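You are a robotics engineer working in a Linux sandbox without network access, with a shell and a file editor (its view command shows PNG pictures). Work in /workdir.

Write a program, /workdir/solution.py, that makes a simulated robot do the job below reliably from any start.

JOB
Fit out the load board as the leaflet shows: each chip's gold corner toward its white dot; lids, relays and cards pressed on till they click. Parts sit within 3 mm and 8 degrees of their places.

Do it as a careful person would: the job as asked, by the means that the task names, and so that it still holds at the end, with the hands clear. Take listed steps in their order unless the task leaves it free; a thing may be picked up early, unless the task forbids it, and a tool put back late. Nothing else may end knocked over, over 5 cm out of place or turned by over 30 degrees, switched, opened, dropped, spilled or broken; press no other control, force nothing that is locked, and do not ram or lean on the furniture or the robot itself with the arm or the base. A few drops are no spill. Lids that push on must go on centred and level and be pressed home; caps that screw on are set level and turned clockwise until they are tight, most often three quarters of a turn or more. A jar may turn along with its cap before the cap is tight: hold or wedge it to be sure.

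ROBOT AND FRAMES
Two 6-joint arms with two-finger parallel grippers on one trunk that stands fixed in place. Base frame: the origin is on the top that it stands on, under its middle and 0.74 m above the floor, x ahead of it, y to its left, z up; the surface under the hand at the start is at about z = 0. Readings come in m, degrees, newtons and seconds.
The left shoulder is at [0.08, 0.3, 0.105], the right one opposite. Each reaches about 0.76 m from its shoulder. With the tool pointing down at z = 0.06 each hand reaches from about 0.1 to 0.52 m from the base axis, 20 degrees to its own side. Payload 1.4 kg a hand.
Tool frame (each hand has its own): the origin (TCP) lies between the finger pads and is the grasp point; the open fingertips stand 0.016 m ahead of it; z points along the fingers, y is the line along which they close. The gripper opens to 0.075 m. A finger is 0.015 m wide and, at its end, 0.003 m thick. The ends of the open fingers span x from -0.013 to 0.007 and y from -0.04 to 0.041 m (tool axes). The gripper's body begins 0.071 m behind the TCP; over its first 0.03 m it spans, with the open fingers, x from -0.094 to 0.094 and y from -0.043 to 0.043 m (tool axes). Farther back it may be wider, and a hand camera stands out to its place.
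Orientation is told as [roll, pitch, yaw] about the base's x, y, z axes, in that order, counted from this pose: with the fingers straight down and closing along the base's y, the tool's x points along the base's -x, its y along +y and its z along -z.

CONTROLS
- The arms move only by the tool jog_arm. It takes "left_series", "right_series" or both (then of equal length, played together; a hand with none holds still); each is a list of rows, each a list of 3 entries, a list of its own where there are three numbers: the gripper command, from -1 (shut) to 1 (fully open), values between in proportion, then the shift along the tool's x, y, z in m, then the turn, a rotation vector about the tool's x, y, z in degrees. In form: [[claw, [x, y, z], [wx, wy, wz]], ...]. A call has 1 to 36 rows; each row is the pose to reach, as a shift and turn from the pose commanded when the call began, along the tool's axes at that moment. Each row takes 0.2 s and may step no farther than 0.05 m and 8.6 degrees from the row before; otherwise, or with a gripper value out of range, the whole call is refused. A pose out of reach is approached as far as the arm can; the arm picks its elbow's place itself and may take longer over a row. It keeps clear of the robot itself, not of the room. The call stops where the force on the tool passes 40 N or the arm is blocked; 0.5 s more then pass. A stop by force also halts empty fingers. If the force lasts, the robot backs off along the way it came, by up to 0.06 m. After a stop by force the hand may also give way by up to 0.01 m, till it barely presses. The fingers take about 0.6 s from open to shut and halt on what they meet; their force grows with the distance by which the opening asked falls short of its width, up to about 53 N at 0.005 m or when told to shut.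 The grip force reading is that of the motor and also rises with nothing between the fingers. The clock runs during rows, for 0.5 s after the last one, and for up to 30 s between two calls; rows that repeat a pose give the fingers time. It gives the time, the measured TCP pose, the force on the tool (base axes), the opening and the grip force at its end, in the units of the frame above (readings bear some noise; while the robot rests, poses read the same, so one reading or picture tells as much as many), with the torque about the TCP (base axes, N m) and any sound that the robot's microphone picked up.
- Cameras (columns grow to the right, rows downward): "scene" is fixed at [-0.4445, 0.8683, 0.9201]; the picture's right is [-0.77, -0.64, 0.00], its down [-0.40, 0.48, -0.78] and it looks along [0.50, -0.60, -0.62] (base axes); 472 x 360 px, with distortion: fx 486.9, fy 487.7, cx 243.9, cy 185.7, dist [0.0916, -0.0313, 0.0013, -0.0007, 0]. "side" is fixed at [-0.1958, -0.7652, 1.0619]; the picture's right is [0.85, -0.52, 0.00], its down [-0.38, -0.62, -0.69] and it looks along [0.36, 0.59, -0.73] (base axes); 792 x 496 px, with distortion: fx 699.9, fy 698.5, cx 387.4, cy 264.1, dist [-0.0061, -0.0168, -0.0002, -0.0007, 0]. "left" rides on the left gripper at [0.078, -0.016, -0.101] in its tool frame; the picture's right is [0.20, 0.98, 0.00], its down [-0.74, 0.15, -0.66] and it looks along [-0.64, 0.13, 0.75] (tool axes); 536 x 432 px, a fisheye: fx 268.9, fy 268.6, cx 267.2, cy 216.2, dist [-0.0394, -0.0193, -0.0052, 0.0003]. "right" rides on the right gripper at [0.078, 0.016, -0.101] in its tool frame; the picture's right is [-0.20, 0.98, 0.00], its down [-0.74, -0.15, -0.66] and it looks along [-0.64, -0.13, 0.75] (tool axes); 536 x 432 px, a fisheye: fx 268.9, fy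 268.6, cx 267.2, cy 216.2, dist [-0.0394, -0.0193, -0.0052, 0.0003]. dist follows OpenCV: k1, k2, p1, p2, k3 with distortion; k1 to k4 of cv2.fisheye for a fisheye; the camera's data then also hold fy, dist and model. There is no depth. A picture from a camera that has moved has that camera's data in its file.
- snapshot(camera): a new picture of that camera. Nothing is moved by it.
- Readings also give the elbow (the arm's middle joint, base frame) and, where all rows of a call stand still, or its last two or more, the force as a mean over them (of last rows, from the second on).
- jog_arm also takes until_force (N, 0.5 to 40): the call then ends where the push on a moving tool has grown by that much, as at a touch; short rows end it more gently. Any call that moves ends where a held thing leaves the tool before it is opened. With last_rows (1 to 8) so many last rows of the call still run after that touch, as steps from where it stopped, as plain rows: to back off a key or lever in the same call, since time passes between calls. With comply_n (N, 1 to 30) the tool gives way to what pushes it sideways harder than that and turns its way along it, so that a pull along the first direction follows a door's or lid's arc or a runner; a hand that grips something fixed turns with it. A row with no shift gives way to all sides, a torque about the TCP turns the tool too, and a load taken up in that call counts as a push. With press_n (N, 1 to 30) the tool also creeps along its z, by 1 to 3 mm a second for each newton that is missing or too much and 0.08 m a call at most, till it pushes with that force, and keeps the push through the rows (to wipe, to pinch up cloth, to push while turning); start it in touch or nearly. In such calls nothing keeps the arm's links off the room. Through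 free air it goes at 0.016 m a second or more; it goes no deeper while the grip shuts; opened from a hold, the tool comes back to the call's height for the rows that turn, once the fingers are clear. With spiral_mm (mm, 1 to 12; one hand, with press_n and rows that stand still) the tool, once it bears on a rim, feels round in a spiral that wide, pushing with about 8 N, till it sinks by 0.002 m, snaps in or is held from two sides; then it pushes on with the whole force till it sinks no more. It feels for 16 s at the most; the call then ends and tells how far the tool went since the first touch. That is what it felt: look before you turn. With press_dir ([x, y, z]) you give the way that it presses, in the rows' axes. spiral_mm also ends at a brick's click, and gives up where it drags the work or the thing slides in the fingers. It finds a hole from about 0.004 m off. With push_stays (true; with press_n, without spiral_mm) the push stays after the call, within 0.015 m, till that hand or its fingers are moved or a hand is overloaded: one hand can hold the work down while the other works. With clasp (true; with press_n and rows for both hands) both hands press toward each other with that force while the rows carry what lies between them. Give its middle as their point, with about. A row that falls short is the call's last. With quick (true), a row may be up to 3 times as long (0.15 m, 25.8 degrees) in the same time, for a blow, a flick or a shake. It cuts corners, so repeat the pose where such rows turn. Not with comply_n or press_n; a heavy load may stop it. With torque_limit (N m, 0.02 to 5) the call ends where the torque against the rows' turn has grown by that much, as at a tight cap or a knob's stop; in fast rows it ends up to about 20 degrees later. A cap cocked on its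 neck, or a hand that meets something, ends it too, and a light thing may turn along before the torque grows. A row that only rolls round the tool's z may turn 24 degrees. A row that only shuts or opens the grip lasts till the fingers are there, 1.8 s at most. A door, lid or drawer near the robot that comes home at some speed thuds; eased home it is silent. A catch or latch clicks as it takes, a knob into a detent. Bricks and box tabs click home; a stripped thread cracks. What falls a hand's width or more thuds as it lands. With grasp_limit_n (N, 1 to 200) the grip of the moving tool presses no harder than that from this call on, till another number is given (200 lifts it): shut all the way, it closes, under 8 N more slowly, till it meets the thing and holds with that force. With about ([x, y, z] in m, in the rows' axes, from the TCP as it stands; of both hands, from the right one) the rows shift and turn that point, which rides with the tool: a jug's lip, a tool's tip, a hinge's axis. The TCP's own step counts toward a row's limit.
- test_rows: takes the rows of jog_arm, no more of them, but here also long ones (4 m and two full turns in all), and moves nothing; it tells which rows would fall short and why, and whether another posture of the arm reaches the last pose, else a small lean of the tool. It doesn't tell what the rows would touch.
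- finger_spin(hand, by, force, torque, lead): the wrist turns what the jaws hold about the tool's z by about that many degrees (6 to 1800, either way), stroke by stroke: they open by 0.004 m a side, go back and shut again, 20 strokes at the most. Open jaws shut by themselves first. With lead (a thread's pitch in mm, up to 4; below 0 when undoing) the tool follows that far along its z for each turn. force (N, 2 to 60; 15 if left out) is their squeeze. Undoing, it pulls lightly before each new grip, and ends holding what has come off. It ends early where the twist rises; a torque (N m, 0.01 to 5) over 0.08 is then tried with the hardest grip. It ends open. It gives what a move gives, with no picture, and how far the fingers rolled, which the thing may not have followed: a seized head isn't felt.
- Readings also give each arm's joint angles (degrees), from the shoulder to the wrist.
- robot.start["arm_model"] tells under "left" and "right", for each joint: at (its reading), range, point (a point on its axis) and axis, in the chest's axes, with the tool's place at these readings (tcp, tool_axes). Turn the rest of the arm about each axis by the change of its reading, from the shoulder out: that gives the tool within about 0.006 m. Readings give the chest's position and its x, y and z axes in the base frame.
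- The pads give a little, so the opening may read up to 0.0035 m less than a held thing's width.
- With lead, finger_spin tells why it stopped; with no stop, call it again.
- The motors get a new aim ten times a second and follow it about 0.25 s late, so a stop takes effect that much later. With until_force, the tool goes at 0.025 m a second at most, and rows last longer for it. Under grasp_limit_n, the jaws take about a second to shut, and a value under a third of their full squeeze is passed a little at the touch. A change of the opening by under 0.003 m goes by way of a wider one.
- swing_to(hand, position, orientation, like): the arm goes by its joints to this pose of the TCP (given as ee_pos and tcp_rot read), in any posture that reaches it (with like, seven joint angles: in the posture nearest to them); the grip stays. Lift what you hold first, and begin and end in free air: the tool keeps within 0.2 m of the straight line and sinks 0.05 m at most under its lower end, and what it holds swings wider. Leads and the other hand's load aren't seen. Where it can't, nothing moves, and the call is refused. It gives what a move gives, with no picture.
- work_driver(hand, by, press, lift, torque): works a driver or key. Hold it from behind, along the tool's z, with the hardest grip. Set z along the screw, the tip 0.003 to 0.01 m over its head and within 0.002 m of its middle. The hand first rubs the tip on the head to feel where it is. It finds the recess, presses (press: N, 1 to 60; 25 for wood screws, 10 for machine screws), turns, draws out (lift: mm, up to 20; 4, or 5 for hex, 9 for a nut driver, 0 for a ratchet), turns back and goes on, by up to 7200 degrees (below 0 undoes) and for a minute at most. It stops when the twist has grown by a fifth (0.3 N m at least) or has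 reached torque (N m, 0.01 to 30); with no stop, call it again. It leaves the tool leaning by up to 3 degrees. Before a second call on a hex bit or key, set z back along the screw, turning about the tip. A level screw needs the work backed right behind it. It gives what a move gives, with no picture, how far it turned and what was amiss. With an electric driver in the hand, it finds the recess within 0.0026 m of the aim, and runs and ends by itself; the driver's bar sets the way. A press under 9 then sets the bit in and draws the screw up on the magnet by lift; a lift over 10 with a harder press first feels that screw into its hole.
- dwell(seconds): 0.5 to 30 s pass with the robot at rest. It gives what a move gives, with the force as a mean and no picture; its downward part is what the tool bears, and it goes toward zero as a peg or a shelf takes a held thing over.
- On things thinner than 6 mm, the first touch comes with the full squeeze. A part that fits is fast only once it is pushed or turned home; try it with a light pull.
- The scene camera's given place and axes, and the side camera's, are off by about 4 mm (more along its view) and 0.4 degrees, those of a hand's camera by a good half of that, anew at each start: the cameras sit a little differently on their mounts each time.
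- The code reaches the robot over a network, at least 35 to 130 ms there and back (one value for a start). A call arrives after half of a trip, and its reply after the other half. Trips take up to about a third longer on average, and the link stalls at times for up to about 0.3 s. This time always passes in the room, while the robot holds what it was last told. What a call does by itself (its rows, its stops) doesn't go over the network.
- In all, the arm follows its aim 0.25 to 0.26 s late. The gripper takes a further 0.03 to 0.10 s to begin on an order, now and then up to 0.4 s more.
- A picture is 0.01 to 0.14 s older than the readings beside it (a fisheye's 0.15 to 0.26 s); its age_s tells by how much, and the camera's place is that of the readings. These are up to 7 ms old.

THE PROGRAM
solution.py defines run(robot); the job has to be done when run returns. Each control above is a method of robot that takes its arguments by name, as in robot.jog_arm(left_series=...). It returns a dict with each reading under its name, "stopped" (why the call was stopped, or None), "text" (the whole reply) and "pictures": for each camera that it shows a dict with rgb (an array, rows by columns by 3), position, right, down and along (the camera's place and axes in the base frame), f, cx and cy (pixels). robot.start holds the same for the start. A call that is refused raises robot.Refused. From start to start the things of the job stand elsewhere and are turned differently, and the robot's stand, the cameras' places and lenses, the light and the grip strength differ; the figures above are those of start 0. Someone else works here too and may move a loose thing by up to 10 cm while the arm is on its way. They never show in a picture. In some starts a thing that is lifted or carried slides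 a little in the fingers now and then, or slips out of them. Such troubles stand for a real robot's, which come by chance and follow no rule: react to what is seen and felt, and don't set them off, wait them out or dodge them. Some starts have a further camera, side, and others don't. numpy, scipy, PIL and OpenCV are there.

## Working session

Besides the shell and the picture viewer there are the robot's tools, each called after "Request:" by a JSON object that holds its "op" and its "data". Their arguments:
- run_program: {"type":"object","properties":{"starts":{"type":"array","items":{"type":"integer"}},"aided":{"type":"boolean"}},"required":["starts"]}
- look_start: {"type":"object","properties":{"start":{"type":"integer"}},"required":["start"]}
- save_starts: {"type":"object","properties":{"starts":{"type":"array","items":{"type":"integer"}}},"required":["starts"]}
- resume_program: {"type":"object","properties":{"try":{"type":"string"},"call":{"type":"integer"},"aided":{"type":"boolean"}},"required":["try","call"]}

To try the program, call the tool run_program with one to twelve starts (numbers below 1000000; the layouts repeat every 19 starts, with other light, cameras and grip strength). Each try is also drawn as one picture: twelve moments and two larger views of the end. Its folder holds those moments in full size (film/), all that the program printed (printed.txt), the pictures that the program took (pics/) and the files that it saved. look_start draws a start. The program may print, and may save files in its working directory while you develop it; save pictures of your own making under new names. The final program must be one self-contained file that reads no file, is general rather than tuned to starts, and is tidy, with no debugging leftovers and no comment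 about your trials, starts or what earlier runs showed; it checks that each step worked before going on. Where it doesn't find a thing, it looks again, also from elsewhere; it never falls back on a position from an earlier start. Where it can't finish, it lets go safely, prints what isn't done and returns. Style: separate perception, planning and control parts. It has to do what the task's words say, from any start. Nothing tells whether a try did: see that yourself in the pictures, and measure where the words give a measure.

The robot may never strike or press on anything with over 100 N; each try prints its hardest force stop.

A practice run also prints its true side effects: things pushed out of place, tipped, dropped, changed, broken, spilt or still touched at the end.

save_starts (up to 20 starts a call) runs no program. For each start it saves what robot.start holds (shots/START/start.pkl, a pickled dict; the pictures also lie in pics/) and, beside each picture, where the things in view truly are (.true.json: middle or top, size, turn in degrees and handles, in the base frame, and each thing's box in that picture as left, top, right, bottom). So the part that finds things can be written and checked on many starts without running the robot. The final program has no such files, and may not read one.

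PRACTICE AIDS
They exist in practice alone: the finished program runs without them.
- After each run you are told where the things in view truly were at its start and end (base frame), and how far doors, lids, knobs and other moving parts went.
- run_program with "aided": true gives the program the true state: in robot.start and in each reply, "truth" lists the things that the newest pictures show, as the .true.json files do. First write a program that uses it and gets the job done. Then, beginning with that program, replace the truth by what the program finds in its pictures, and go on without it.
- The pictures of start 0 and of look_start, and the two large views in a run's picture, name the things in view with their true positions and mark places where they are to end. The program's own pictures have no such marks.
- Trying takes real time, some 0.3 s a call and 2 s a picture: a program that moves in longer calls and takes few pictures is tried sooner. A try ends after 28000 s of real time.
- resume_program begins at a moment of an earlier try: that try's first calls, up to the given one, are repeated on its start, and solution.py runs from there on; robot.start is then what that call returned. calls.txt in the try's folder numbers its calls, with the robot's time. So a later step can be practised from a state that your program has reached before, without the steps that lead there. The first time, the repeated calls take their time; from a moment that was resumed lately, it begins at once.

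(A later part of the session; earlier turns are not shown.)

View /workdir/runs/003_start0/film.png

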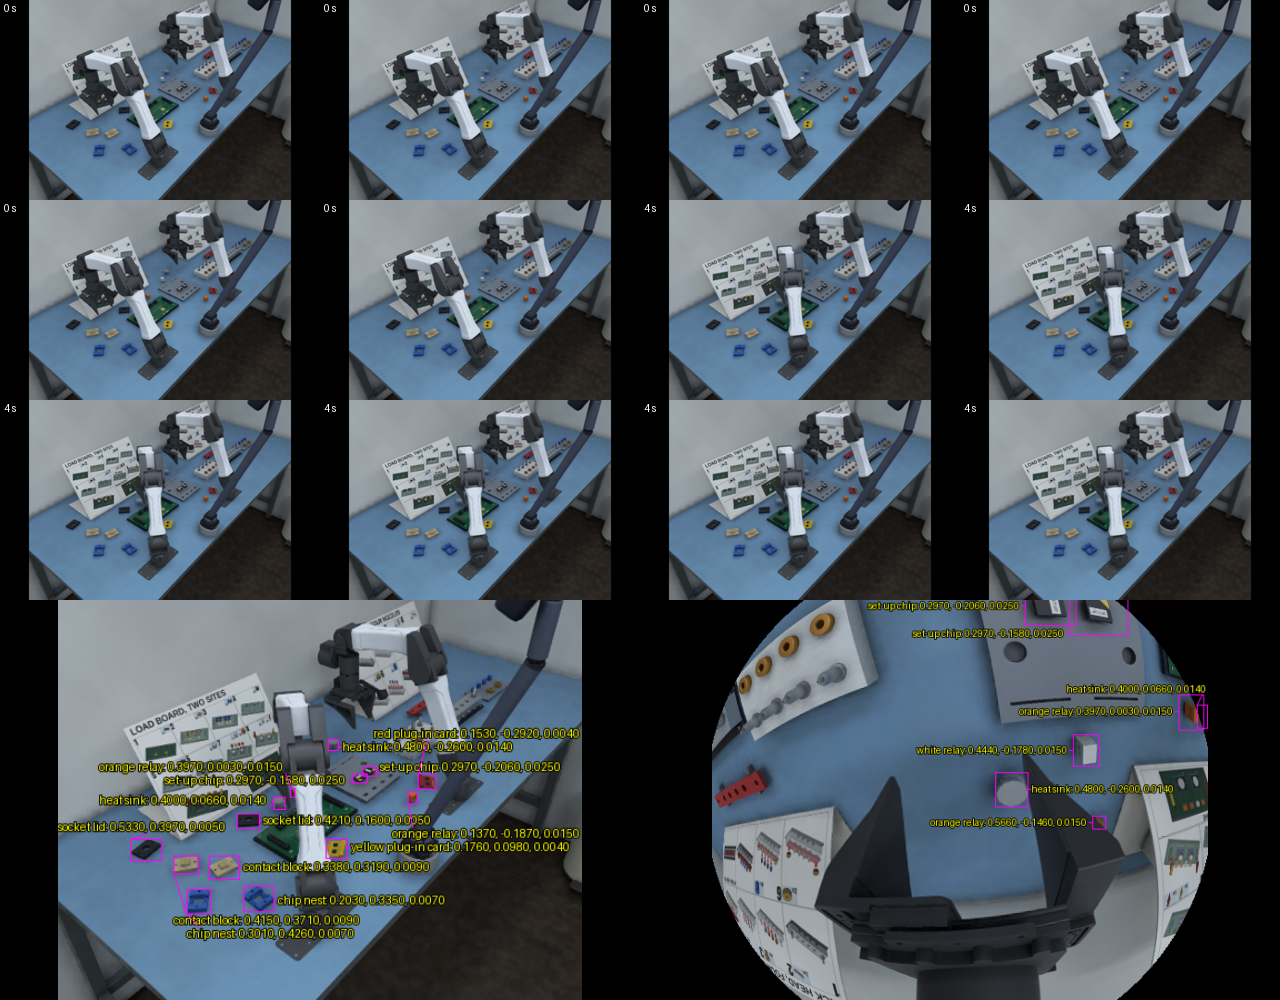

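```bash
cd /workdir; python3 -c "
import cv2,numpy as np
for n in ['005','007','009']:
    a=cv2.imread(f'runs/003_start0/pics/{n}_left.png')
    a=cv2.resize(a[::-1,::-1],None,fx=2.5,fy=2.5,interpolation=cv2.INTER_CUBIC)
    cv2.imwrite(f'v/a{n}.png',a)
"
```

```text
(no output)
```

View /workdir/v/a007.png

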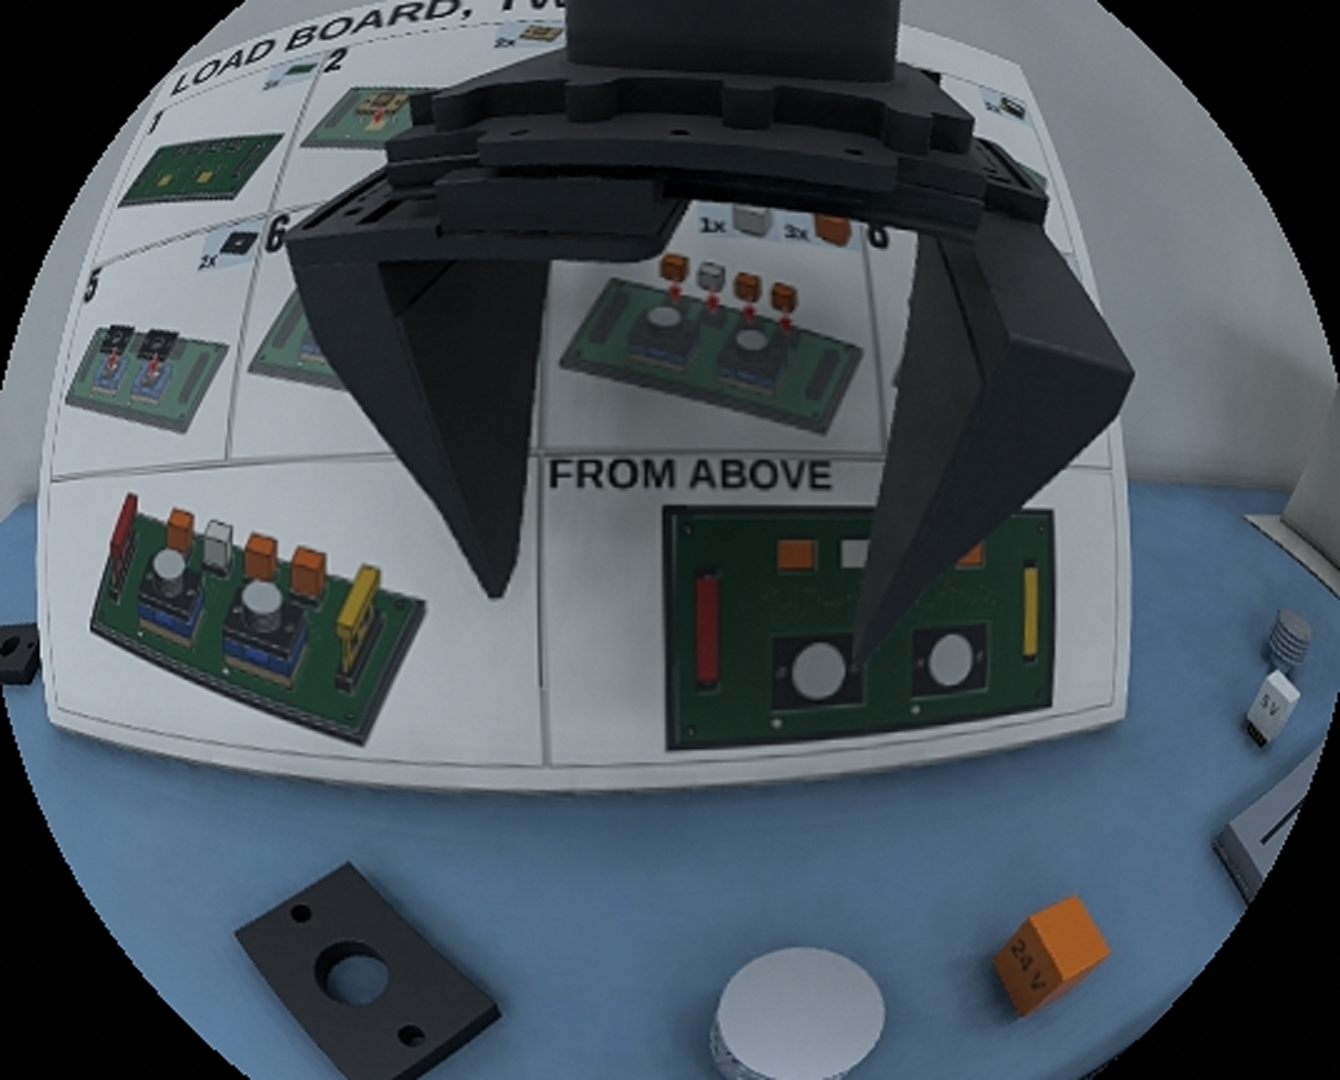

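View /workdir/v/a009.png

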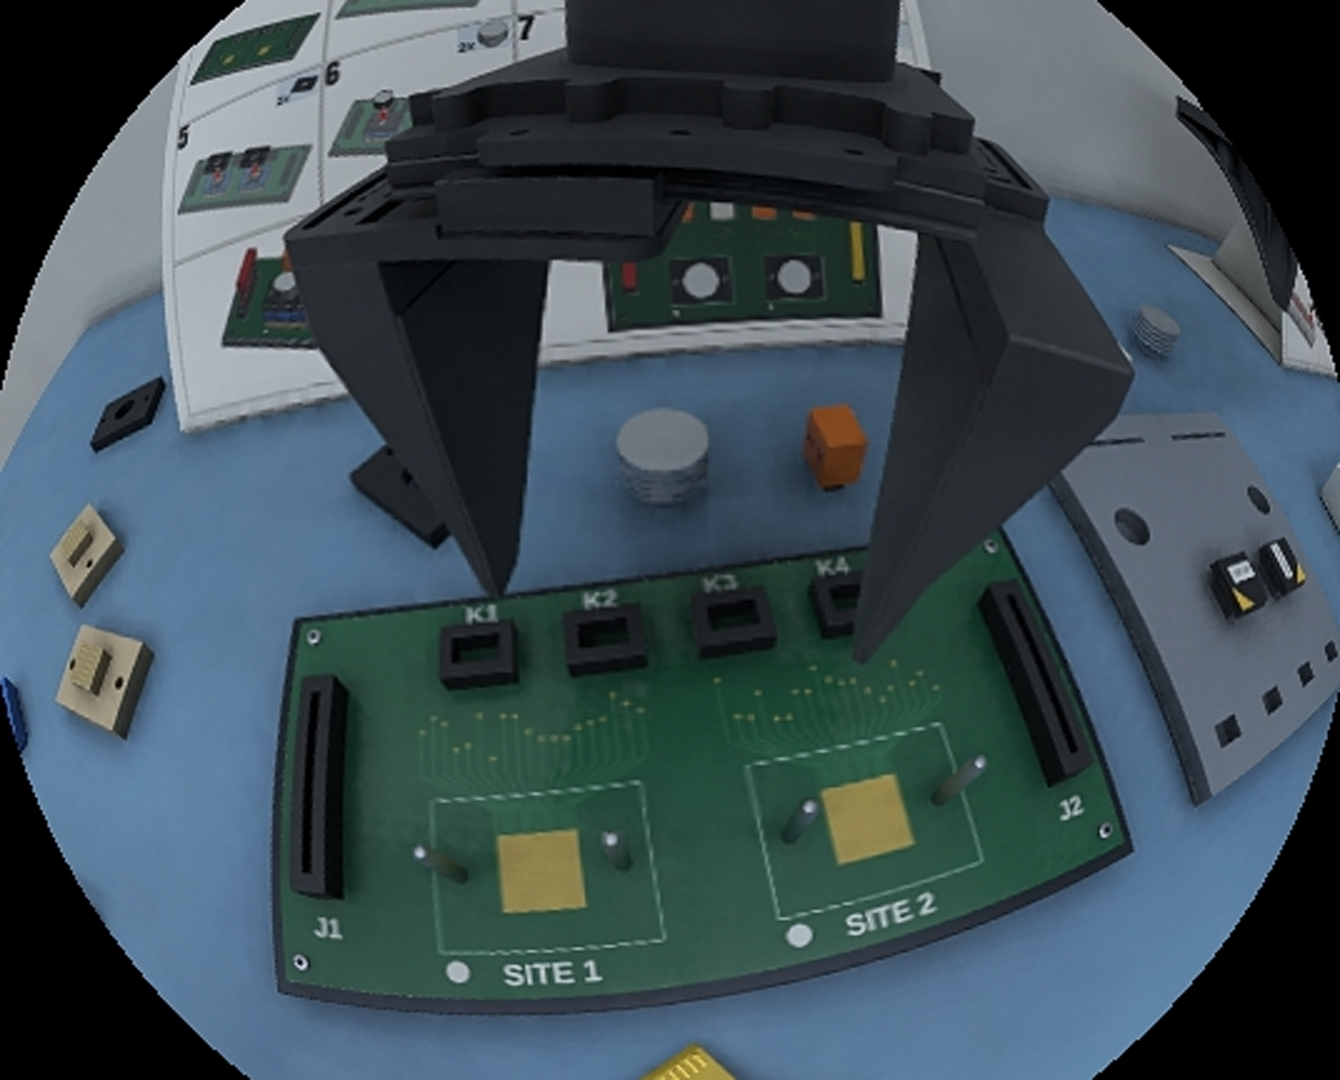

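```bash
mkdir -p /workdir/dev; cd /workdir/dev; cat > base.py <<'EOF'
import numpy as np, cv2, pickle, json
from scipy.spatial.transform import Rotation as Rot
R0=np.diag([-1.,1,-1])
def rot(rpy): return Rot.from_euler('xyz',rpy,degrees=True).as_matrix()@R0
def rpy(R): return Rot.from_matrix(R@R0).as_euler('xyz',degrees=True)
def T_(R=np.eye(3),p=(0,0,0)):
    T=np.eye(4);T[:3,:3]=R;T[:3,3]=p;return T
def rv(v): return cv2.Rodrigues(np.asarray(v,float))[0]
def logR(R): return Rot.from_matrix(R).as_rotvec()
def inv(T): return T_(T[:3,:3].T,-T[:3,:3].T@T[:3,3])
def Rz(d): return rv([0,0,np.radians(d)])
def Ry(d): return rv([0,np.radians(d),0])
def Rx(d): return rv([np.radians(d),0,0])
def app(T,P): return np.asarray(P)@T[:3,:3].T+T[:3,3]
def camT(p):
    R=np.array([p['right'],p['down'],p['along']]).T
    u,s,vt=np.linalg.svd(R)
    return T_(u@vt,p['position'])
def proj(p,X):
    X=np.asarray(X,float);d=p['dist']
    if p['model']=='fisheye':
        r=np.hypot(X[...,0],X[...,1])+1e-12;th=np.arctan2(r,X[...,2]);t2=th*th
        s=th*(1+t2*(d[0]+t2*(d[1]+t2*(d[2]+t2*d[3]))))/r
        x,y=X[...,0]*s,X[...,1]*s
    else:
        a,b=X[...,0]/X[...,2],X[...,1]/X[...,2];r2=a*a+b*b
        k=1+r2*(d[0]+r2*(d[1]+r2*d[4]))
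        x=a*k+2*d[2]*a*b+d[3]*(r2+2*a*a);y=b*k+d[2]*(r2+2*b*b)+2*d[3]*a*b
    return np.stack([p['f']*x+p['cx'],p['fy']*y+p['cy']],-1)
def ray(p,uv):
    uv=np.asarray(uv,float);d=p['dist']
    x=(uv[...,0]-p['cx'])/p['f'];y=(uv[...,1]-p['cy'])/p['fy']
    if p['model']=='fisheye':
        r=np.hypot(x,y)+1e-12;th=r.copy()
        for _ in range(10):
            t2=th*th;th=r/(1+t2*(d[0]+t2*(d[1]+t2*(d[2]+t2*d[3]))))
        return np.stack([np.sin(th)*x/r,np.sin(th)*y/r,np.cos(th)],-1)
    a,b=x.copy(),y.copy()
    for _ in range(10):
        r2=a*a+b*b;k=1+r2*(d[0]+r2*(d[1]+r2*d[4]))
        a,b=(x-2*d[2]*a*b-d[3]*(r2+2*a*a))/k,(y-d[2]*(r2+2*b*b)-2*d[3]*a*b)/k
    v=np.stack([a,b,np.ones_like(a)],-1);return v/np.linalg.norm(v,axis=-1,keepdims=True)
def fk(m,q,chest=(0,0,0.105)):
    T=np.eye(4)
    for i in range(7):
        a=np.array(m['axis'][i]);
        if not a.any(): continue
        R=rv(a/np.linalg.norm(a)*np.radians(q[i]-m['at'][i]));p=np.array(m['point'][i])
        T=T@T_(R,p-R@p)
    return T_(p=chest)@T@T_(np.array(m['tool_axes']).T,m['tcp'])
def tool(r,h): return T_(rot(r[h+'_tcp_rot']),r[h+'_ee_pos'])
def start(s): return pickle.load(open(f'/workdir/shots/{s}/start.pkl','rb'))
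def truth(s,c='side'): return json.load(open(f'/workdir/shots/{s}/pics/000_{c}.true.json'))['things']
EOF
python3 -c "
from base import *
np.set_printoptions(precision=4,suppress=True,linewidth=150)
d=start(0);m=d['arm_model']['left']
for q in [[28.0, 16.2, 0.0, 86.0, 54.0, 97.1, 16.1],[30.1, 30.8, 0.0, 73.7, 51.1, 96.6, 14.4],[40.5, 23.0, 0.0, 85.3, 72.2, 90.0, 25.3]]:
    T=fk(m,q);print(T[:3,3],rpy(T[:3,:3]))
for s in range(0,19,3):
  d=start(s)
  for h in ['left','right']:
    p=d['pictures'][h];C=inv(tool(d,h))@camT(p)
    print(s,h,C[:3,3],np.degrees(logR(C[:3,:3])),p['f'],p['cx'],p['cy'],p['dist'])
ims=[]
for s in [0,1,2,3,7,11]:
  d=start(s)
  for h in ['left']:
    p=d['pictures'][h];im=p['rgb'][:,:,::-1].copy()
    for t in truth(s):
        u=proj(p,app(inv(camT(p)),t['centre']));cv2.circle(im,tuple(int(x) for x in u),3,(0,0,255),-1)
    ims.append(im)
cv2.imwrite('../v/a.png',np.vstack([np.hstack(ims[:3]),np.hstack(ims[3:])]))
"
```

```text
[0.4209 0.1177 0.1282] [ -0.2026 -24.7758 -10.3568]
[0.469  0.0724 0.0919] [ -0.0829 -25.2231 -14.2523]
[0.3008 0.0696 0.0881] [  0.2177   0.4519 -15.1995]
0 left [ 0.0773 -0.0158 -0.1011] [-34.43   -27.8428  74.7276] 268.9 267.2 216.2 [-0.0394 -0.0193 -0.0052  0.0003]
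0 right [ 0.0783  0.016  -0.1009] [-29.5758 -36.1202  96.8804] 268.9 267.2 216.2 [-0.0394 -0.0193 -0.0052  0.0003]
3 left [ 0.0778 -0.0156 -0.1006] [-34.4173 -27.944   74.7129] 268.9 267.2 216.2 [-0.0394 -0.0193 -0.0052  0.0003]
3 right [ 0.0783  0.0162 -0.1012] [-29.502  -36.2307  96.7704] 268.9 267.2 216.2 [-0.0394 -0.0193 -0.0052  0.0003]
6 left [ 0.0793 -0.0156 -0.1006] [-34.3516 -28.074   74.6877] 268.9 267.2 216.2 [-0.0394 -0.0193 -0.0052  0.0003]
6 right [ 0.0778  0.0161 -0.1013] [-29.4796 -36.3149  96.8492] 268.9 267.2 216.2 [-0.0394 -0.0193 -0.0052  0.0003]
9 left [ 0.0768 -0.0162 -0.1006] [-34.2852 -27.9791  74.7463] 268.9 267.2 216.2 [-0.0394 -0.0193 -0.0052  0.0003]
9 right [ 0.0787  0.0161 -0.1011] [-29.4375 -36.317   96.8341] 268.9 267.2 216.2 [-0.0394 -0.0193 -0.0052  0.0003]
12 left [ 0.0794 -0.0167 -0.1005] [-34.3741 -28.0294  74.6703] 268.9 267.2 216.2 [-0.0394 -0.0193 -0.0052  0.0003]
12 right [ 0.078   0.0166 -0.1015] [-29.5012 -36.3699  96.8347] 268.9 267.2 216.2 [-0.0394 -0.0193 -0.0052  0.0003]
15 left [ 0.0775 -0.0167 -0.1007] [-34.3924 -27.9125  74.7383] 268.9 267.2 216.2 [-0.0394 -0.0193 -0.0052  0.0003]
15 right [ 0.0782  0.0164 -0.1011] [-29.4934 -36.2388  96.8866] 268.9 267.2 216.2 [-0.0394 -0.0193 -0.0052  0.0003]
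18 left [ 0.0793 -0.0168 -0.1006] [-34.4115 -27.9248  74.7666] 268.9 267.2 216.2 [-0.0394 -0.0193 -0.0052  0.0003]
18 right [ 0.078   0.0163 -0.101 ] [-29.5746 -36.2132  96.908 ] 268.9 267.2 216.2 [-0.0394 -0.0193 -0.0052  0.0003]
```

View /workdir/v/a.png

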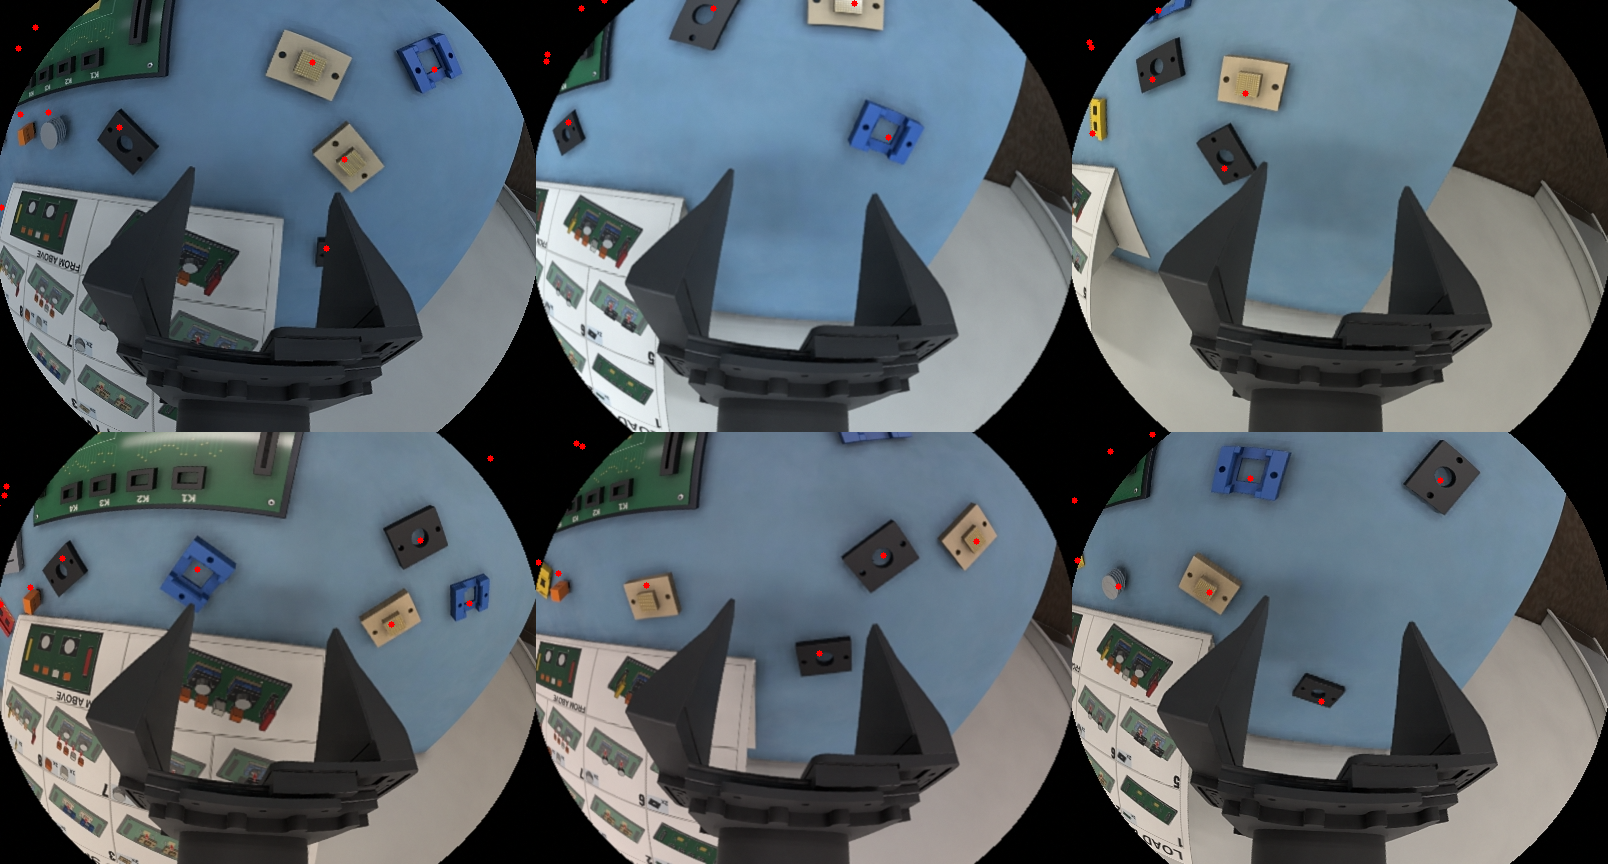

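```bash
cd /workdir/dev; cat > mot.py <<'EOF'
from base import *
import time
L1,L2,L3,OFF=0.264,0.2522,0.074,np.array([0.044,0,0.1664])
BEND=13.76
def ik(h,T):
    R=T[:3,:3];W=T[:3,3]-R@OFF-np.array([0.06,0.3 if h=='left' else -0.3,0.105])
    psi=np.arctan2(W[1],W[0]);A=Rz(-np.degrees(psi))@R@R0
    phi,al,be=Rot.from_matrix(A).as_euler('YXZ')
    r=np.hypot(W[0],W[1])-0.02+L3*np.sin(phi);z=W[2]+L3*np.cos(phi)
    d=np.hypot(r,z);c=(d*d-L1*L1-L2*L2)/(2*L1*L2)
    if abs(c)>1: return None
    e=np.arccos(c);q2=np.arctan2(r,z)-np.arctan2(L2*np.sin(e),L1+L2*c)
    q3=np.degrees(e)+BEND;q2=np.degrees(q2)
    return np.array([np.degrees(psi),q2,q3,np.degrees(phi)+180-q2-q3,np.degrees(al),np.degrees(be)])
LO=np.array([-140,-85,20,-86,-85,-115]);HI=np.array([140,115,172,86.5,85,115])
def ok(h,T):
    q=ik(h,T);return q is not None and (q>LO).all() and (q<HI).all()
def fkq(h,q):
    psi,q2,q3,q4,al,be=q;phi=q2+q3+q4-180;s=lambda a:np.sin(np.radians(a));c=lambda a:np.cos(np.radians(a))
    r=0.02+L1*s(q2)+L2*s(q2+q3-BEND)-L3*s(phi);z=L1*c(q2)+L2*c(q2+q3-BEND)-L3*c(phi)
    R=Rz(psi)@Ry(phi)@Rx(al)@Rz(be)@R0
    W=np.array([0.06+r*c(psi),(0.3 if h=='left' else -0.3)+r*s(psi),0.105+z])
    return T_(R,W+R@OFF)
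class Arm:
    def __init__(s,robot,h,log):
        s.robot=robot;s.h=h;s.r=robot.start;s.cmd=tool(s.r,h);s.g=1.0;s.log=log
    @property
    def T(s): return tool(s.r,s.h)
    def rows(s,Ts,g=None,**kw):
        if g is not None: s.g=g
        for i in range(0,len(Ts),36):
            rows=[]
            for T in Ts[i:i+36]:
                D=inv(s.cmd)@T;rows.append([float(s.g),D[:3,3].tolist(),np.degrees(logR(D[:3,:3])).tolist()])
            s.r=s.robot.jog_arm(**{s.h+'_series':rows},**kw);s.cmd=Ts[i:i+36][-1].copy()
            if s.r['stopped']: print('STOP',s.r['stopped']);break
        return s.r
    def line(s,T,step=0.04,ang=7.5,hold=0,**kw):
        A=s.cmd;w=logR(A[:3,:3].T@T[:3,:3]);d=T[:3,3]-A[:3,3]
        n=int(max(1,np.ceil(np.linalg.norm(d)/step),np.ceil(np.degrees(np.linalg.norm(w))/ang)))
        return s.rows([T_(A[:3,:3]@rv(w*k/n),A[:3,3]+d*k/n) for k in range(1,n+1)]+[T]*hold,**kw)
    def swing(s,T):
        s.r=s.robot.swing_to(hand=s.h,position=T[:3,3].tolist(),orientation=rpy(T[:3,:3]).tolist());s.cmd=T.copy();return s.r
    def snap(s,tag='',cam=None):
        r=s.robot.snapshot(camera=cam or s.h);p=r['pictures'][cam or s.h]
        e=dict(tag=tag,h=s.h,cam=cam or s.h,pic=p,r={k:v for k,v in s.r.items() if k not in('pictures','text','truth')},truth=r.get('truth'),cmd=s.cmd.copy(),g=s.g)
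        s.log.append(e);return e
    def err(s):
        D=s.T;return np.round((D[:3,3]-s.cmd[:3,3])*1000,1),np.round(np.degrees(logR(D[:3,:3]@s.cmd[:3,:3].T)),1)
EOF
cat > ../solution.py <<'EOF'
import sys; sys.path.insert(0,'/workdir/dev')
from mot import *
def run(robot):
    log=[];t0=time.time();print('T0',t0)
    A={h:Arm(robot,h,log) for h in('left','right')}
    tr=robot.start['truth']
    def view(h,P,yaw,tilt,roll,back,z,tag):
        a=A[h];R=Rz(yaw)@Ry(tilt)@Rx(roll)@R0
        T=T_(R,np.array([P[0],P[1],z])+Rz(yaw)@np.array([back,0,0]))
        if not ok(h,T): print('no',tag,yaw,tilt,roll);return
        try: a.swing(T)
        except robot.Refused as e: print(e);return
        a.rows([T]);a.snap(tag);print(tag,a.err())
    def up(h):
        a=A[h];T=a.cmd.copy();T[2,3]=0.10;a.line(T)
    def home(h):
        up(h);A[h].swing(T_(R0,[0.33,0.36 if h=='left' else -0.36,0.11]))
    chips=[t for t in tr if 'set-up' in t['name']]
    B=np.array(chips[0]['centre'])+[0,0.205,0]
    for h in('left','right'):
        y0=np.degrees(np.arctan2(B[1]-(0.3 if h=='left' else -0.3),B[0]-0.06))
        for yaw,tilt,roll,back,z in[(0,0,0,0.04,0.10),(y0,0,0,0.04,0.09),(y0+60,0,0,0.04,0.09),(y0-60,0,0,0.04,0.09),(y0+100,0,0,0.04,0.08),(y0-100,0,0,0.04,0.08),(y0,-25,0,0.03,0.11),(y0,15,0,0.02,0.075),(0,0,25,0.03,0.09),(0,0,-25,0.03,0.09)]:
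            view(h,B,yaw,tilt,roll,back,z,'board')
        home(h)
    done=set()
    for t in tr:
        P=t['centre'];h='left' if P[1]>0 else 'right'
        if t['name'] in done or not 0.17<np.hypot(P[0]-0.06,abs(P[1])-0.3)<0.42 or P[0]>0.42: continue
        done.add(t['name'])
        y0=np.degrees(np.arctan2(P[1]-(0.3 if h=='left' else -0.3),P[0]-0.06))
        a=A[h];a.swing(T_(Rz(y0)@R0,[P[0],P[1],0.09]))
        for yaw,tilt,back in[(y0,0,0.045),(y0+70,0,0.03),(y0-70,0,0.03),(y0,-25,0.01)]:
            view(h,P,yaw,tilt,0,back,0.055,t['name'])
        home(h)
    a=A['left']
    for g in(0.5,0.1,-0.3,-0.6,-1):
        a.rows([a.cmd]*3,g=g);a.snap('grip');print(g,a.r['left_width'],a.r['left_grip_force'])
    for ax in range(3):
      for sg in(1,-1):
        for k in range(6):
            T=a.cmd.copy();T[ax,3]+=sg*0.001;a.rows([T]);print(ax,sg,a.err(),a.r['left_ee_pos'],a.r['left_wrist_force'])
    pickle.dump(log,open('log.pkl','wb'));print('T1',time.time()-t0)
EOF
```

```text
(no output)
```

Request:
{"op": "run_program", "data": {"starts": [0,11], "aided": true}}

```text
start 0: the program ran to its end; ended at 120 s after 158 calls; force stops 0; side effects: none; picture: runs/004_start0/film.png
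truly, at the start (base frame, m): contact block middle [0.338, 0.319, 0.009], turned 77.0 degrees; chip nest middle [0.203, 0.335, 0.007], turned 176.0 degrees; set-up chip middle [0.297, -0.158, 0.025], turned -90.0 degrees; heat sink middle [0.4, 0.066, 0.014], turned -156.0 degrees; contact block middle [0.415, 0.371, 0.009], turned -126.0 degrees; chip nest middle [0.301, 0.426, 0.007], turned -47.0 degrees; set-up chip middle [0.297, -0.206, 0.025], turned 0.0 degrees; heat sink middle [0.48, -0.26, 0.014], turned 57.0 degrees; socket lid middle [0.533, 0.397, 0.005], turned 100.0 degrees; socket lid middle [0.421, 0.16, 0.005], turned 45.0 degrees; orange relay middle [0.397, 0.003, 0.015], turned 2.0 degrees; white relay middle [0.444, -0.178, 0.015], turned 2.0 degrees; orange relay middle [0.137, -0.187, 0.015], turned -104.0 degrees; orange relay middle [0.566, -0.146, 0.015], turned -38.0 degrees; red plug-in card middle [0.153, -0.292, 0.004], turned 37.0 degrees; yellow plug-in card middle [0.176, 0.098, 0.004], turned -149.0 degrees
truly, at the end (base frame, m): contact block middle [0.338, 0.319, 0.009], turned 77.0 degrees; chip nest middle [0.203, 0.335, 0.007], turned 176.0 degrees; set-up chip middle [0.297, -0.158, 0.025], turned -90.0 degrees; heat sink middle [0.4, 0.066, 0.014], turned -156.0 degrees; contact block middle [0.415, 0.371, 0.009], turned -126.0 degrees; chip nest middle [0.301, 0.426, 0.007], turned -47.0 degrees; set-up chip middle [0.297, -0.206, 0.025], turned 0.0 degrees; heat sink middle [0.48, -0.26, 0.014], turned 57.0 degrees; socket lid middle [0.533, 0.397, 0.005], turned 100.0 degrees; socket lid middle [0.421, 0.16, 0.005], turned 45.0 degrees; orange relay middle [0.397, 0.003, 0.015], turned 2.0 degrees; white relay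 middle [0.444, -0.178, 0.015], turned 2.0 degrees; orange relay middle [0.137, -0.187, 0.015], turned -104.0 degrees; orange relay middle [0.566, -0.146, 0.015], turned -38.0 degrees; red plug-in card middle [0.153, -0.292, 0.004], turned 37.0 degrees; yellow plug-in card middle [0.176, 0.098, 0.004], turned -149.0 degrees
.1,  0.4, -0.1])) [0.3313, 0.3595, 0.1082] [5.3, 1.2, 2.2]
1 1 (array([ 0.8, -1.2, -2. ]), array([ 0.1,  0.5, -0.1])) [0.3308, 0.3598, 0.108] [2.2, 0.9, 1.4]
1 1 (array([ 0.9, -0.6, -2.3]), array([ 0.1,  0.4, -0. ])) [0.3309, 0.3614, 0.1077] [2.0, -0.1, 0.5]
1 1 (array([ 0.9, -1.6, -2.3]), array([ 0.1,  0.4, -0. ])) [0.3309, 0.3614, 0.1077] [2.5, -0.3, 0.4]
1 1 (array([ 0.4, -0.8, -1.8]), array([0.1, 0.3, 0.1])) [0.3304, 0.3632, 0.1082] [2.9, -0.4, 1.3]
1 1 (array([ 0. , -0.9, -1.8]), array([0.1, 0.4, 0.1])) [0.33, 0.3641, 0.1082] [1.7, -0.6, -0.9]
1 1 (array([ 0. , -1. , -1.8]), array([0.1, 0.4, 0.1])) [0.33, 0.365, 0.1082] [0.8, -1.3, -0.8]
1 -1 (array([ 0. , -0.2, -1.8]), array([0.1, 0.4, 0.1])) [0.33, 0.3648, 0.1082] [0.3, 0.2, -0.8]
1 -1 (array([ 0.1,  0.1, -1.6]), array([ 0.1,  0.4, -0. ])) [0.3301, 0.3641, 0.1084] [1.4, 0.0, 0.7]
1 -1 (array([ 0.2,  0.8, -1.7]), array([ 0.1,  0.4, -0.1])) [0.3302, 0.3638, 0.1083] [0.4, 0.5, 0.2]
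1 -1 (array([ 0.5,  1.2, -2. ]), array([ 0.1,  0.3, -0.1])) [0.3305, 0.3632, 0.108] [-0.4, 0.4, -0.3]
1 -1 (array([ 0.8,  1.5, -1.6]), array([ 0.1,  0.3, -0.2])) [0.3308, 0.3625, 0.1084] [-0.1, 0.4, 0.5]
1 -1 (array([ 0.8,  1.6, -1.8]), array([ 0.1,  0.3, -0.2])) [0.3308, 0.3616, 0.1082] [1.7, 1.2, 0.4]
2 1 (array([ 0.3,  1.3, -2.6]), array([ 0.1,  0.5, -0.2])) [0.3303, 0.3613, 0.1084] [-0.5, 1.1, -0.6]
2 1 (array([ 0.4,  1.3, -3.6]), array([ 0.1,  0.4, -0.2])) [0.3304, 0.3613, 0.1084] [1.0, 0.4, -0.5]
2 1 (array([-0.8,  0.7, -4.1]), array([ 0. ,  0.7, -0.2])) [0.3292, 0.3607, 0.1089] [-1.6, 1.1, -1.6]
2 1 (array([-1. ,  0.4, -4.4]), array([ 0. ,  0.8, -0.2])) [0.329, 0.3604, 0.1096] [-0.6, 0.4, -2.6]
2 1 (array([-0.7,  0.6, -3.7]), array([ 0. ,  0.7, -0.2])) [0.3293, 0.3606, 0.1113] [-0.6, -0.3, -1.7]
2 1 (array([-0.6,  0.6, -4.7]), array([ 0. ,  0.7, -0.2])) [0.3294, 0.3606, 0.1113] [-1.0, -0.3, -1.6]
2 -1 (array([-0.6,  0.6, -3.6]), array([ 0. ,  0.7, -0.2])) [0.3294, 0.3606, 0.1114] [1.0, 0.6, -2.1]
2 -1 (array([-0.4,  0.5, -2.6]), array([ 0.1,  0.6, -0.2])) [0.3296, 0.3605, 0.1114] [1.2, 0.7, -0.3]
2 -1 (array([-0.1,  0.5, -1.7]), array([ 0.1,  0.6, -0.2])) [0.3299, 0.3605, 0.1113] [2.1, 0.7, -0.3]
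2 -1 (array([ 0.5,  0.9, -1.1]), array([ 0.1,  0.4, -0.2])) [0.3305, 0.3609, 0.1109] [2.1, 1.7, 0.5]
2 -1 (array([ 0.6,  1.5, -0.3]), array([ 0.1,  0.4, -0.1])) [0.3306, 0.3615, 0.1107] [0.3, -0.3, -0.5]
2 -1 (array([ 1.1,  1.2, -0.1]), array([ 0.1,  0.2, -0.2])) [0.3311, 0.3612, 0.1099] [2.9, 0.3, 2.1]
T1 157.99612426757812

start 11: the program ran to its end; ended at 117 s after 155 calls; force stops 0; side effects: none; picture: runs/004_start11/film.png
truly, at the start (base frame, m): contact block middle [0.094, 0.113, 0.009], turned 125.0 degrees; chip nest middle [0.237, 0.229, 0.007], turned 49.0 degrees; set-up chip middle [0.297, -0.258, 0.025], turned -90.0 degrees; heat sink middle [0.45, 0.048, 0.014], turned -96.0 degrees; contact block middle [0.45, 0.179, 0.009], turned -120.0 degrees; chip nest middle [0.337, 0.212, 0.007], turned 85.0 degrees; set-up chip middle [0.297, -0.306, 0.025], turned 0.0 degrees; heat sink middle [0.185, -0.365, 0.014], turned 157.0 degrees; socket lid middle [0.306, 0.362, 0.005], turned 161.0 degrees; socket lid middle [0.586, 0.313, 0.005], turned -107.0 degrees; orange relay middle [0.178, 0.034, 0.015], turned -18.0 degrees; white relay middle [0.036, -0.149, 0.015], turned -167.0 degrees; orange relay middle [0.443, -0.165, 0.015], turned -54.0 degrees; orange relay middle [0.554, -0.291, 0.015], turned 62.0 degrees; red plug-in card middle [0.131, -0.18, 0.004], turned 8.0 degrees; yellow plug-in card middle [0.416, -0.074, 0.004], turned -172.0 degrees
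truly, at the end (base frame, m): contact block middle [0.094, 0.113, 0.009], turned 125.0 degrees; chip nest middle [0.237, 0.229, 0.007], turned 49.0 degrees; set-up chip middle [0.297, -0.258, 0.025], turned -90.0 degrees; heat sink middle [0.45, 0.048, 0.014], turned -96.0 degrees; contact block middle [0.45, 0.179, 0.009], turned -120.0 degrees; chip nest middle [0.337, 0.212, 0.007], turned 85.0 degrees; set-up chip middle [0.297, -0.306, 0.025], turned 0.0 degrees; heat sink middle [0.185, -0.365, 0.014], turned 157.0 degrees; socket lid middle [0.306, 0.362, 0.005], turned 161.0 degrees; socket lid middle [0.586, 0.313, 0.005], turned -107.0 degrees; orange relay middle [0.178, 0.034, 0.015], turned -18.0 degrees; white relay middle [0.036, -0.149, 0.015], turned -167.0 degrees; orange relay middle [0.443, -0.165, 0.015], turned -54.0 degrees; orange relay middle [0.554, -0.291, 0.015], turned 62.0 degrees; red plug-in card middle [0.131, -0.18, 0.004], turned 8.0 degrees; yellow plug-in card middle [0.416, -0.074, 0.004], turned -172.0 degrees
0.8, -1.3]), array([0.3, 0.3, 0.2])) [0.3324, 0.3608, 0.1087] [4.2, 1.2, 0.9]
1 1 (array([ 2.2,  0.3, -1.3]), array([0.3, 0.3, 0.2])) [0.3322, 0.3613, 0.1087] [2.5, 0.3, 1.6]
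1 1 (array([ 1.8, -0.1, -1.3]), array([0.3, 0.3, 0.2])) [0.3318, 0.3619, 0.1087] [3.1, 0.5, 1.2]
1 1 (array([ 1.5,  0.1, -1.3]), array([0.3, 0.4, 0.3])) [0.3315, 0.3631, 0.1087] [0.7, -0.9, 0.9]
1 1 (array([ 1.3,  0.4, -1.1]), array([0.3, 0.4, 0.3])) [0.3313, 0.3644, 0.1089] [2.1, -0.2, 0.4]
1 1 (array([ 1.2, -0.6, -1.1]), array([0.3, 0.4, 0.3])) [0.3312, 0.3644, 0.1089] [1.9, 0.0, 0.3]
1 1 (array([ 1. , -0.4, -1.2]), array([0.3, 0.4, 0.2])) [0.331, 0.3656, 0.1088] [1.6, -0.5, -0.6]
1 -1 (array([ 1.1,  0.3, -1.2]), array([0.3, 0.4, 0.2])) [0.3311, 0.3653, 0.1088] [0.9, 0.0, -0.4]
1 -1 (array([ 1.1,  0.8, -1.3]), array([0.3, 0.3, 0.1])) [0.3311, 0.3648, 0.1087] [2.8, -0.2, 1.3]
1 -1 (array([ 1.2,  1.7, -1.4]), array([0.3, 0.4, 0.1])) [0.3312, 0.3647, 0.1086] [2.2, 0.5, 0.0]
1 -1 (array([ 1.1,  1.9, -1.5]), array([ 0.3,  0.4, -0. ])) [0.3311, 0.3639, 0.1085] [2.1, -0.3, 0.4]
1 -1 (array([ 1.2,  2.6, -1.5]), array([ 0.3,  0.4, -0. ])) [0.3312, 0.3636, 0.1085] [2.6, 1.8, 0.4]
1 -1 (array([ 1.2,  3.1, -1.5]), array([ 0.2,  0.4, -0. ])) [0.3312, 0.3631, 0.1085] [3.1, 1.6, 1.4]
2 1 (array([ 1.1,  3. , -2.5]), array([ 0.2,  0.4, -0.1])) [0.3311, 0.363, 0.1085] [1.7, 0.7, -0.3]
2 1 (array([ 0.5,  2.8, -3.2]), array([ 0.2,  0.5, -0.1])) [0.3305, 0.3628, 0.1088] [1.9, 1.1, -0.4]
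2 1 (array([-0.3,  2.6, -3.7]), array([ 0.2,  0.8, -0.1])) [0.3297, 0.3626, 0.1093] [0.8, 0.7, -1.0]
2 1 (array([-1.4,  2.4, -4.6]), array([ 0.1,  1. , -0.1])) [0.3286, 0.3624, 0.1094] [0.6, 1.0, -1.1]
2 1 (array([-1.1,  2.3, -5. ]), array([ 0.1,  1. , -0.1])) [0.3289, 0.3623, 0.11] [-1.7, 0.6, -2.5]
2 1 (array([-1.6,  2.2, -5.3]), array([ 0.1,  1. , -0.1])) [0.3284, 0.3622, 0.1107] [-0.5, 0.9, -2.2]
2 -1 (array([-1.3,  1.7, -4.3]), array([ 0.1,  1. , -0. ])) [0.3287, 0.3617, 0.1107] [0.4, 0.4, -1.6]
2 -1 (array([-1.3,  1.8, -3.2]), array([ 0.1,  0.9, -0. ])) [0.3287, 0.3618, 0.1108] [1.8, 0.7, -0.3]
2 -1 (array([-1.2,  1.8, -2.3]), array([ 0.1,  0.9, -0. ])) [0.3288, 0.3618, 0.1107] [2.0, 1.3, 0.1]
2 -1 (array([-0.7,  2.1, -1.4]), array([ 0.2,  0.8, -0.1])) [0.3293, 0.3621, 0.1106] [2.3, 0.8, -0.2]
2 -1 (array([ 0.1,  2.3, -0.5]), array([ 0.2,  0.6, -0.1])) [0.3301, 0.3623, 0.1105] [2.1, -0.8, 1.9]
2 -1 (array([-0.5,  2.2, -0.5]), array([ 0.2,  0.7, -0.1])) [0.3295, 0.3622, 0.1095] [3.1, 0.4, 0.7]
T1 152.89292287826538
```

```bash
cd /workdir; ls runs; head -1 runs/*_start{0,11}/printed.txt | cut -c1-200; tail -1 runs/*_start11/printed.txt
```

```text
002_start1
003_start0
004_start0
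004_start11
==> runs/003_start0/printed.txt <==

==> runs/004_start0/printed.txt <==
T0 1797867052.9894197

==> runs/004_start11/printed.txt <==
T0 1797867052.9589846
T1 152.89292287826538
```

```bash
cd /workdir/dev; cat > viz.py <<'EOF'
from base import *
def crop(p,uv,fov=26,n=400,up=None):
    z=ray(p,np.array(uv,float));u=np.array([0,-1.,0]) if up is None else up
    x=np.cross(u,z);x/=np.linalg.norm(x);y=np.cross(z,x)
    g=(np.arange(n)-n/2+.5)/(n/2)*np.tan(np.radians(fov/2))
    X=z+g[None,:,None]*x+g[:,None,None]*y
    m=proj(p,X).astype(np.float32)
    return cv2.remap(p['rgb'][:,:,::-1].copy(),m[...,0],m[...,1],cv2.INTER_CUBIC)
def sheet(ims,cols,name,gamma=1.0):
    h=max(i.shape[0] for i in ims);w=max(i.shape[1] for i in ims)
    rows=(len(ims)+cols-1)//cols;S=np.zeros((rows*h,cols*w,3),np.uint8)
    for k,i in enumerate(ims): S[k//cols*h:k//cols*h+i.shape[0],k%cols*w:k%cols*w+i.shape[1]]=i
    if gamma!=1: S=(255*(S/255.)**gamma).astype(np.uint8)
    cv2.imwrite('/workdir/v/'+name+'.png',S)
def log(run): return pickle.load(open(f'/workdir/runs/{run}/log.pkl','rb'))
EOF
python3 -c "
from viz import *
L=log('004_start0');print([(i,e['tag'],e['h']) for i,e in enumerate(L)])
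L2=log('004_start11');print([(i,e['tag'],e['h']) for i,e in enumerate(L2)])
for nm,LL in(('a',L2),('b',L)):
  ims=[]
  for e in LL:
    if e['tag'] in('board','grip'): continue
    p=e['pic'];C=camT(p)
    c=min([t for t in e['truth'] if t['name']==e['tag']],key=lambda t:np.linalg.norm(np.array(t['centre'])-e['cmd'][:3,3]))
    ims.append(crop(p,proj(p,app(inv(C),c['centre'])),fov=40,up=-C[:3,:3].T@[0,0,1]*1.0+[0,-.3,0]))
  sheet(ims[:12],4,nm+'0',0.7);sheet(ims[12:],4,nm+'1',0.7)
"; grep -v array ../runs/004_start0/printed.txt
```

```text
[(0, 'board', 'left'), (1, 'board', 'left'), (2, 'board', 'left'), (3, 'board', 'left'), (4, 'board', 'left'), (5, 'board', 'left'), (6, 'board', 'left'), (7, 'board', 'left'), (8, 'board', 'right'), (9, 'board', 'right'), (10, 'board', 'right'), (11, 'board', 'right'), (12, 'contact block', 'left'), (13, 'contact block', 'left'), (14, 'contact block', 'left'), (15, 'contact block', 'left'), (16, 'set-up chip', 'right'), (17, 'set-up chip', 'right'), (18, 'set-up chip', 'right'), (19, 'set-up chip', 'right'), (20, 'heat sink', 'left'), (21, 'heat sink', 'left'), (22, 'heat sink', 'left'), (23, 'chip nest', 'left'), (24, 'chip nest', 'left'), (25, 'chip nest', 'left'), (26, 'chip nest', 'left'), (27, 'yellow plug-in card', 'left'), (28, 'yellow plug-in card', 'left'), (29, 'yellow plug-in card', 'left'), (30, 'yellow plug-in card', 'left'), (31, 'grip', 'left'), (32, 'grip', 'left'), (33, 'grip', 'left'), (34, 'grip', 'left'), (35, 'grip', 'left')]
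[(0, 'board', 'left'), (1, 'board', 'left'), (2, 'board', 'left'), (3, 'board', 'left'), (4, 'board', 'right'), (5, 'board', 'right'), (6, 'board', 'right'), (7, 'board', 'right'), (8, 'board', 'right'), (9, 'board', 'right'), (10, 'board', 'right'), (11, 'board', 'right'), (12, 'contact block', 'left'), (13, 'contact block', 'left'), (14, 'chip nest', 'left'), (15, 'chip nest', 'left'), (16, 'chip nest', 'left'), (17, 'set-up chip', 'right'), (18, 'set-up chip', 'right'), (19, 'set-up chip', 'right'), (20, 'set-up chip', 'right'), (21, 'socket lid', 'left'), (22, 'socket lid', 'left'), (23, 'socket lid', 'left'), (24, 'socket lid', 'left'), (25, 'orange relay', 'left'), (26, 'orange relay', 'left'), (27, 'orange relay', 'left'), (28, 'orange relay', 'left'), (29, 'grip', 'left'), (30, 'grip', 'left'), (31, 'grip', 'left'), (32, 'grip', 'left'), (33, 'grip', 'left')]
T0 1797867052.9894197
no board -46.87021809574846 15 0
no board 0 0 25
no board 0 0 0
no board 55.667036517794415 0 0
no board 115.66703651779441 0 0
no board -4.332963482205585 0 0
no board 55.667036517794415 15 0
no board 0 0 -25
no heat sink -34.53712082882392 0 0
0.5 0.056 0.0
0.1 0.0408 0.0
-0.3 0.0261 0.2
-0.6 0.0148 0.1
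-1 0.0 40.5
T1 157.99612426757812
```

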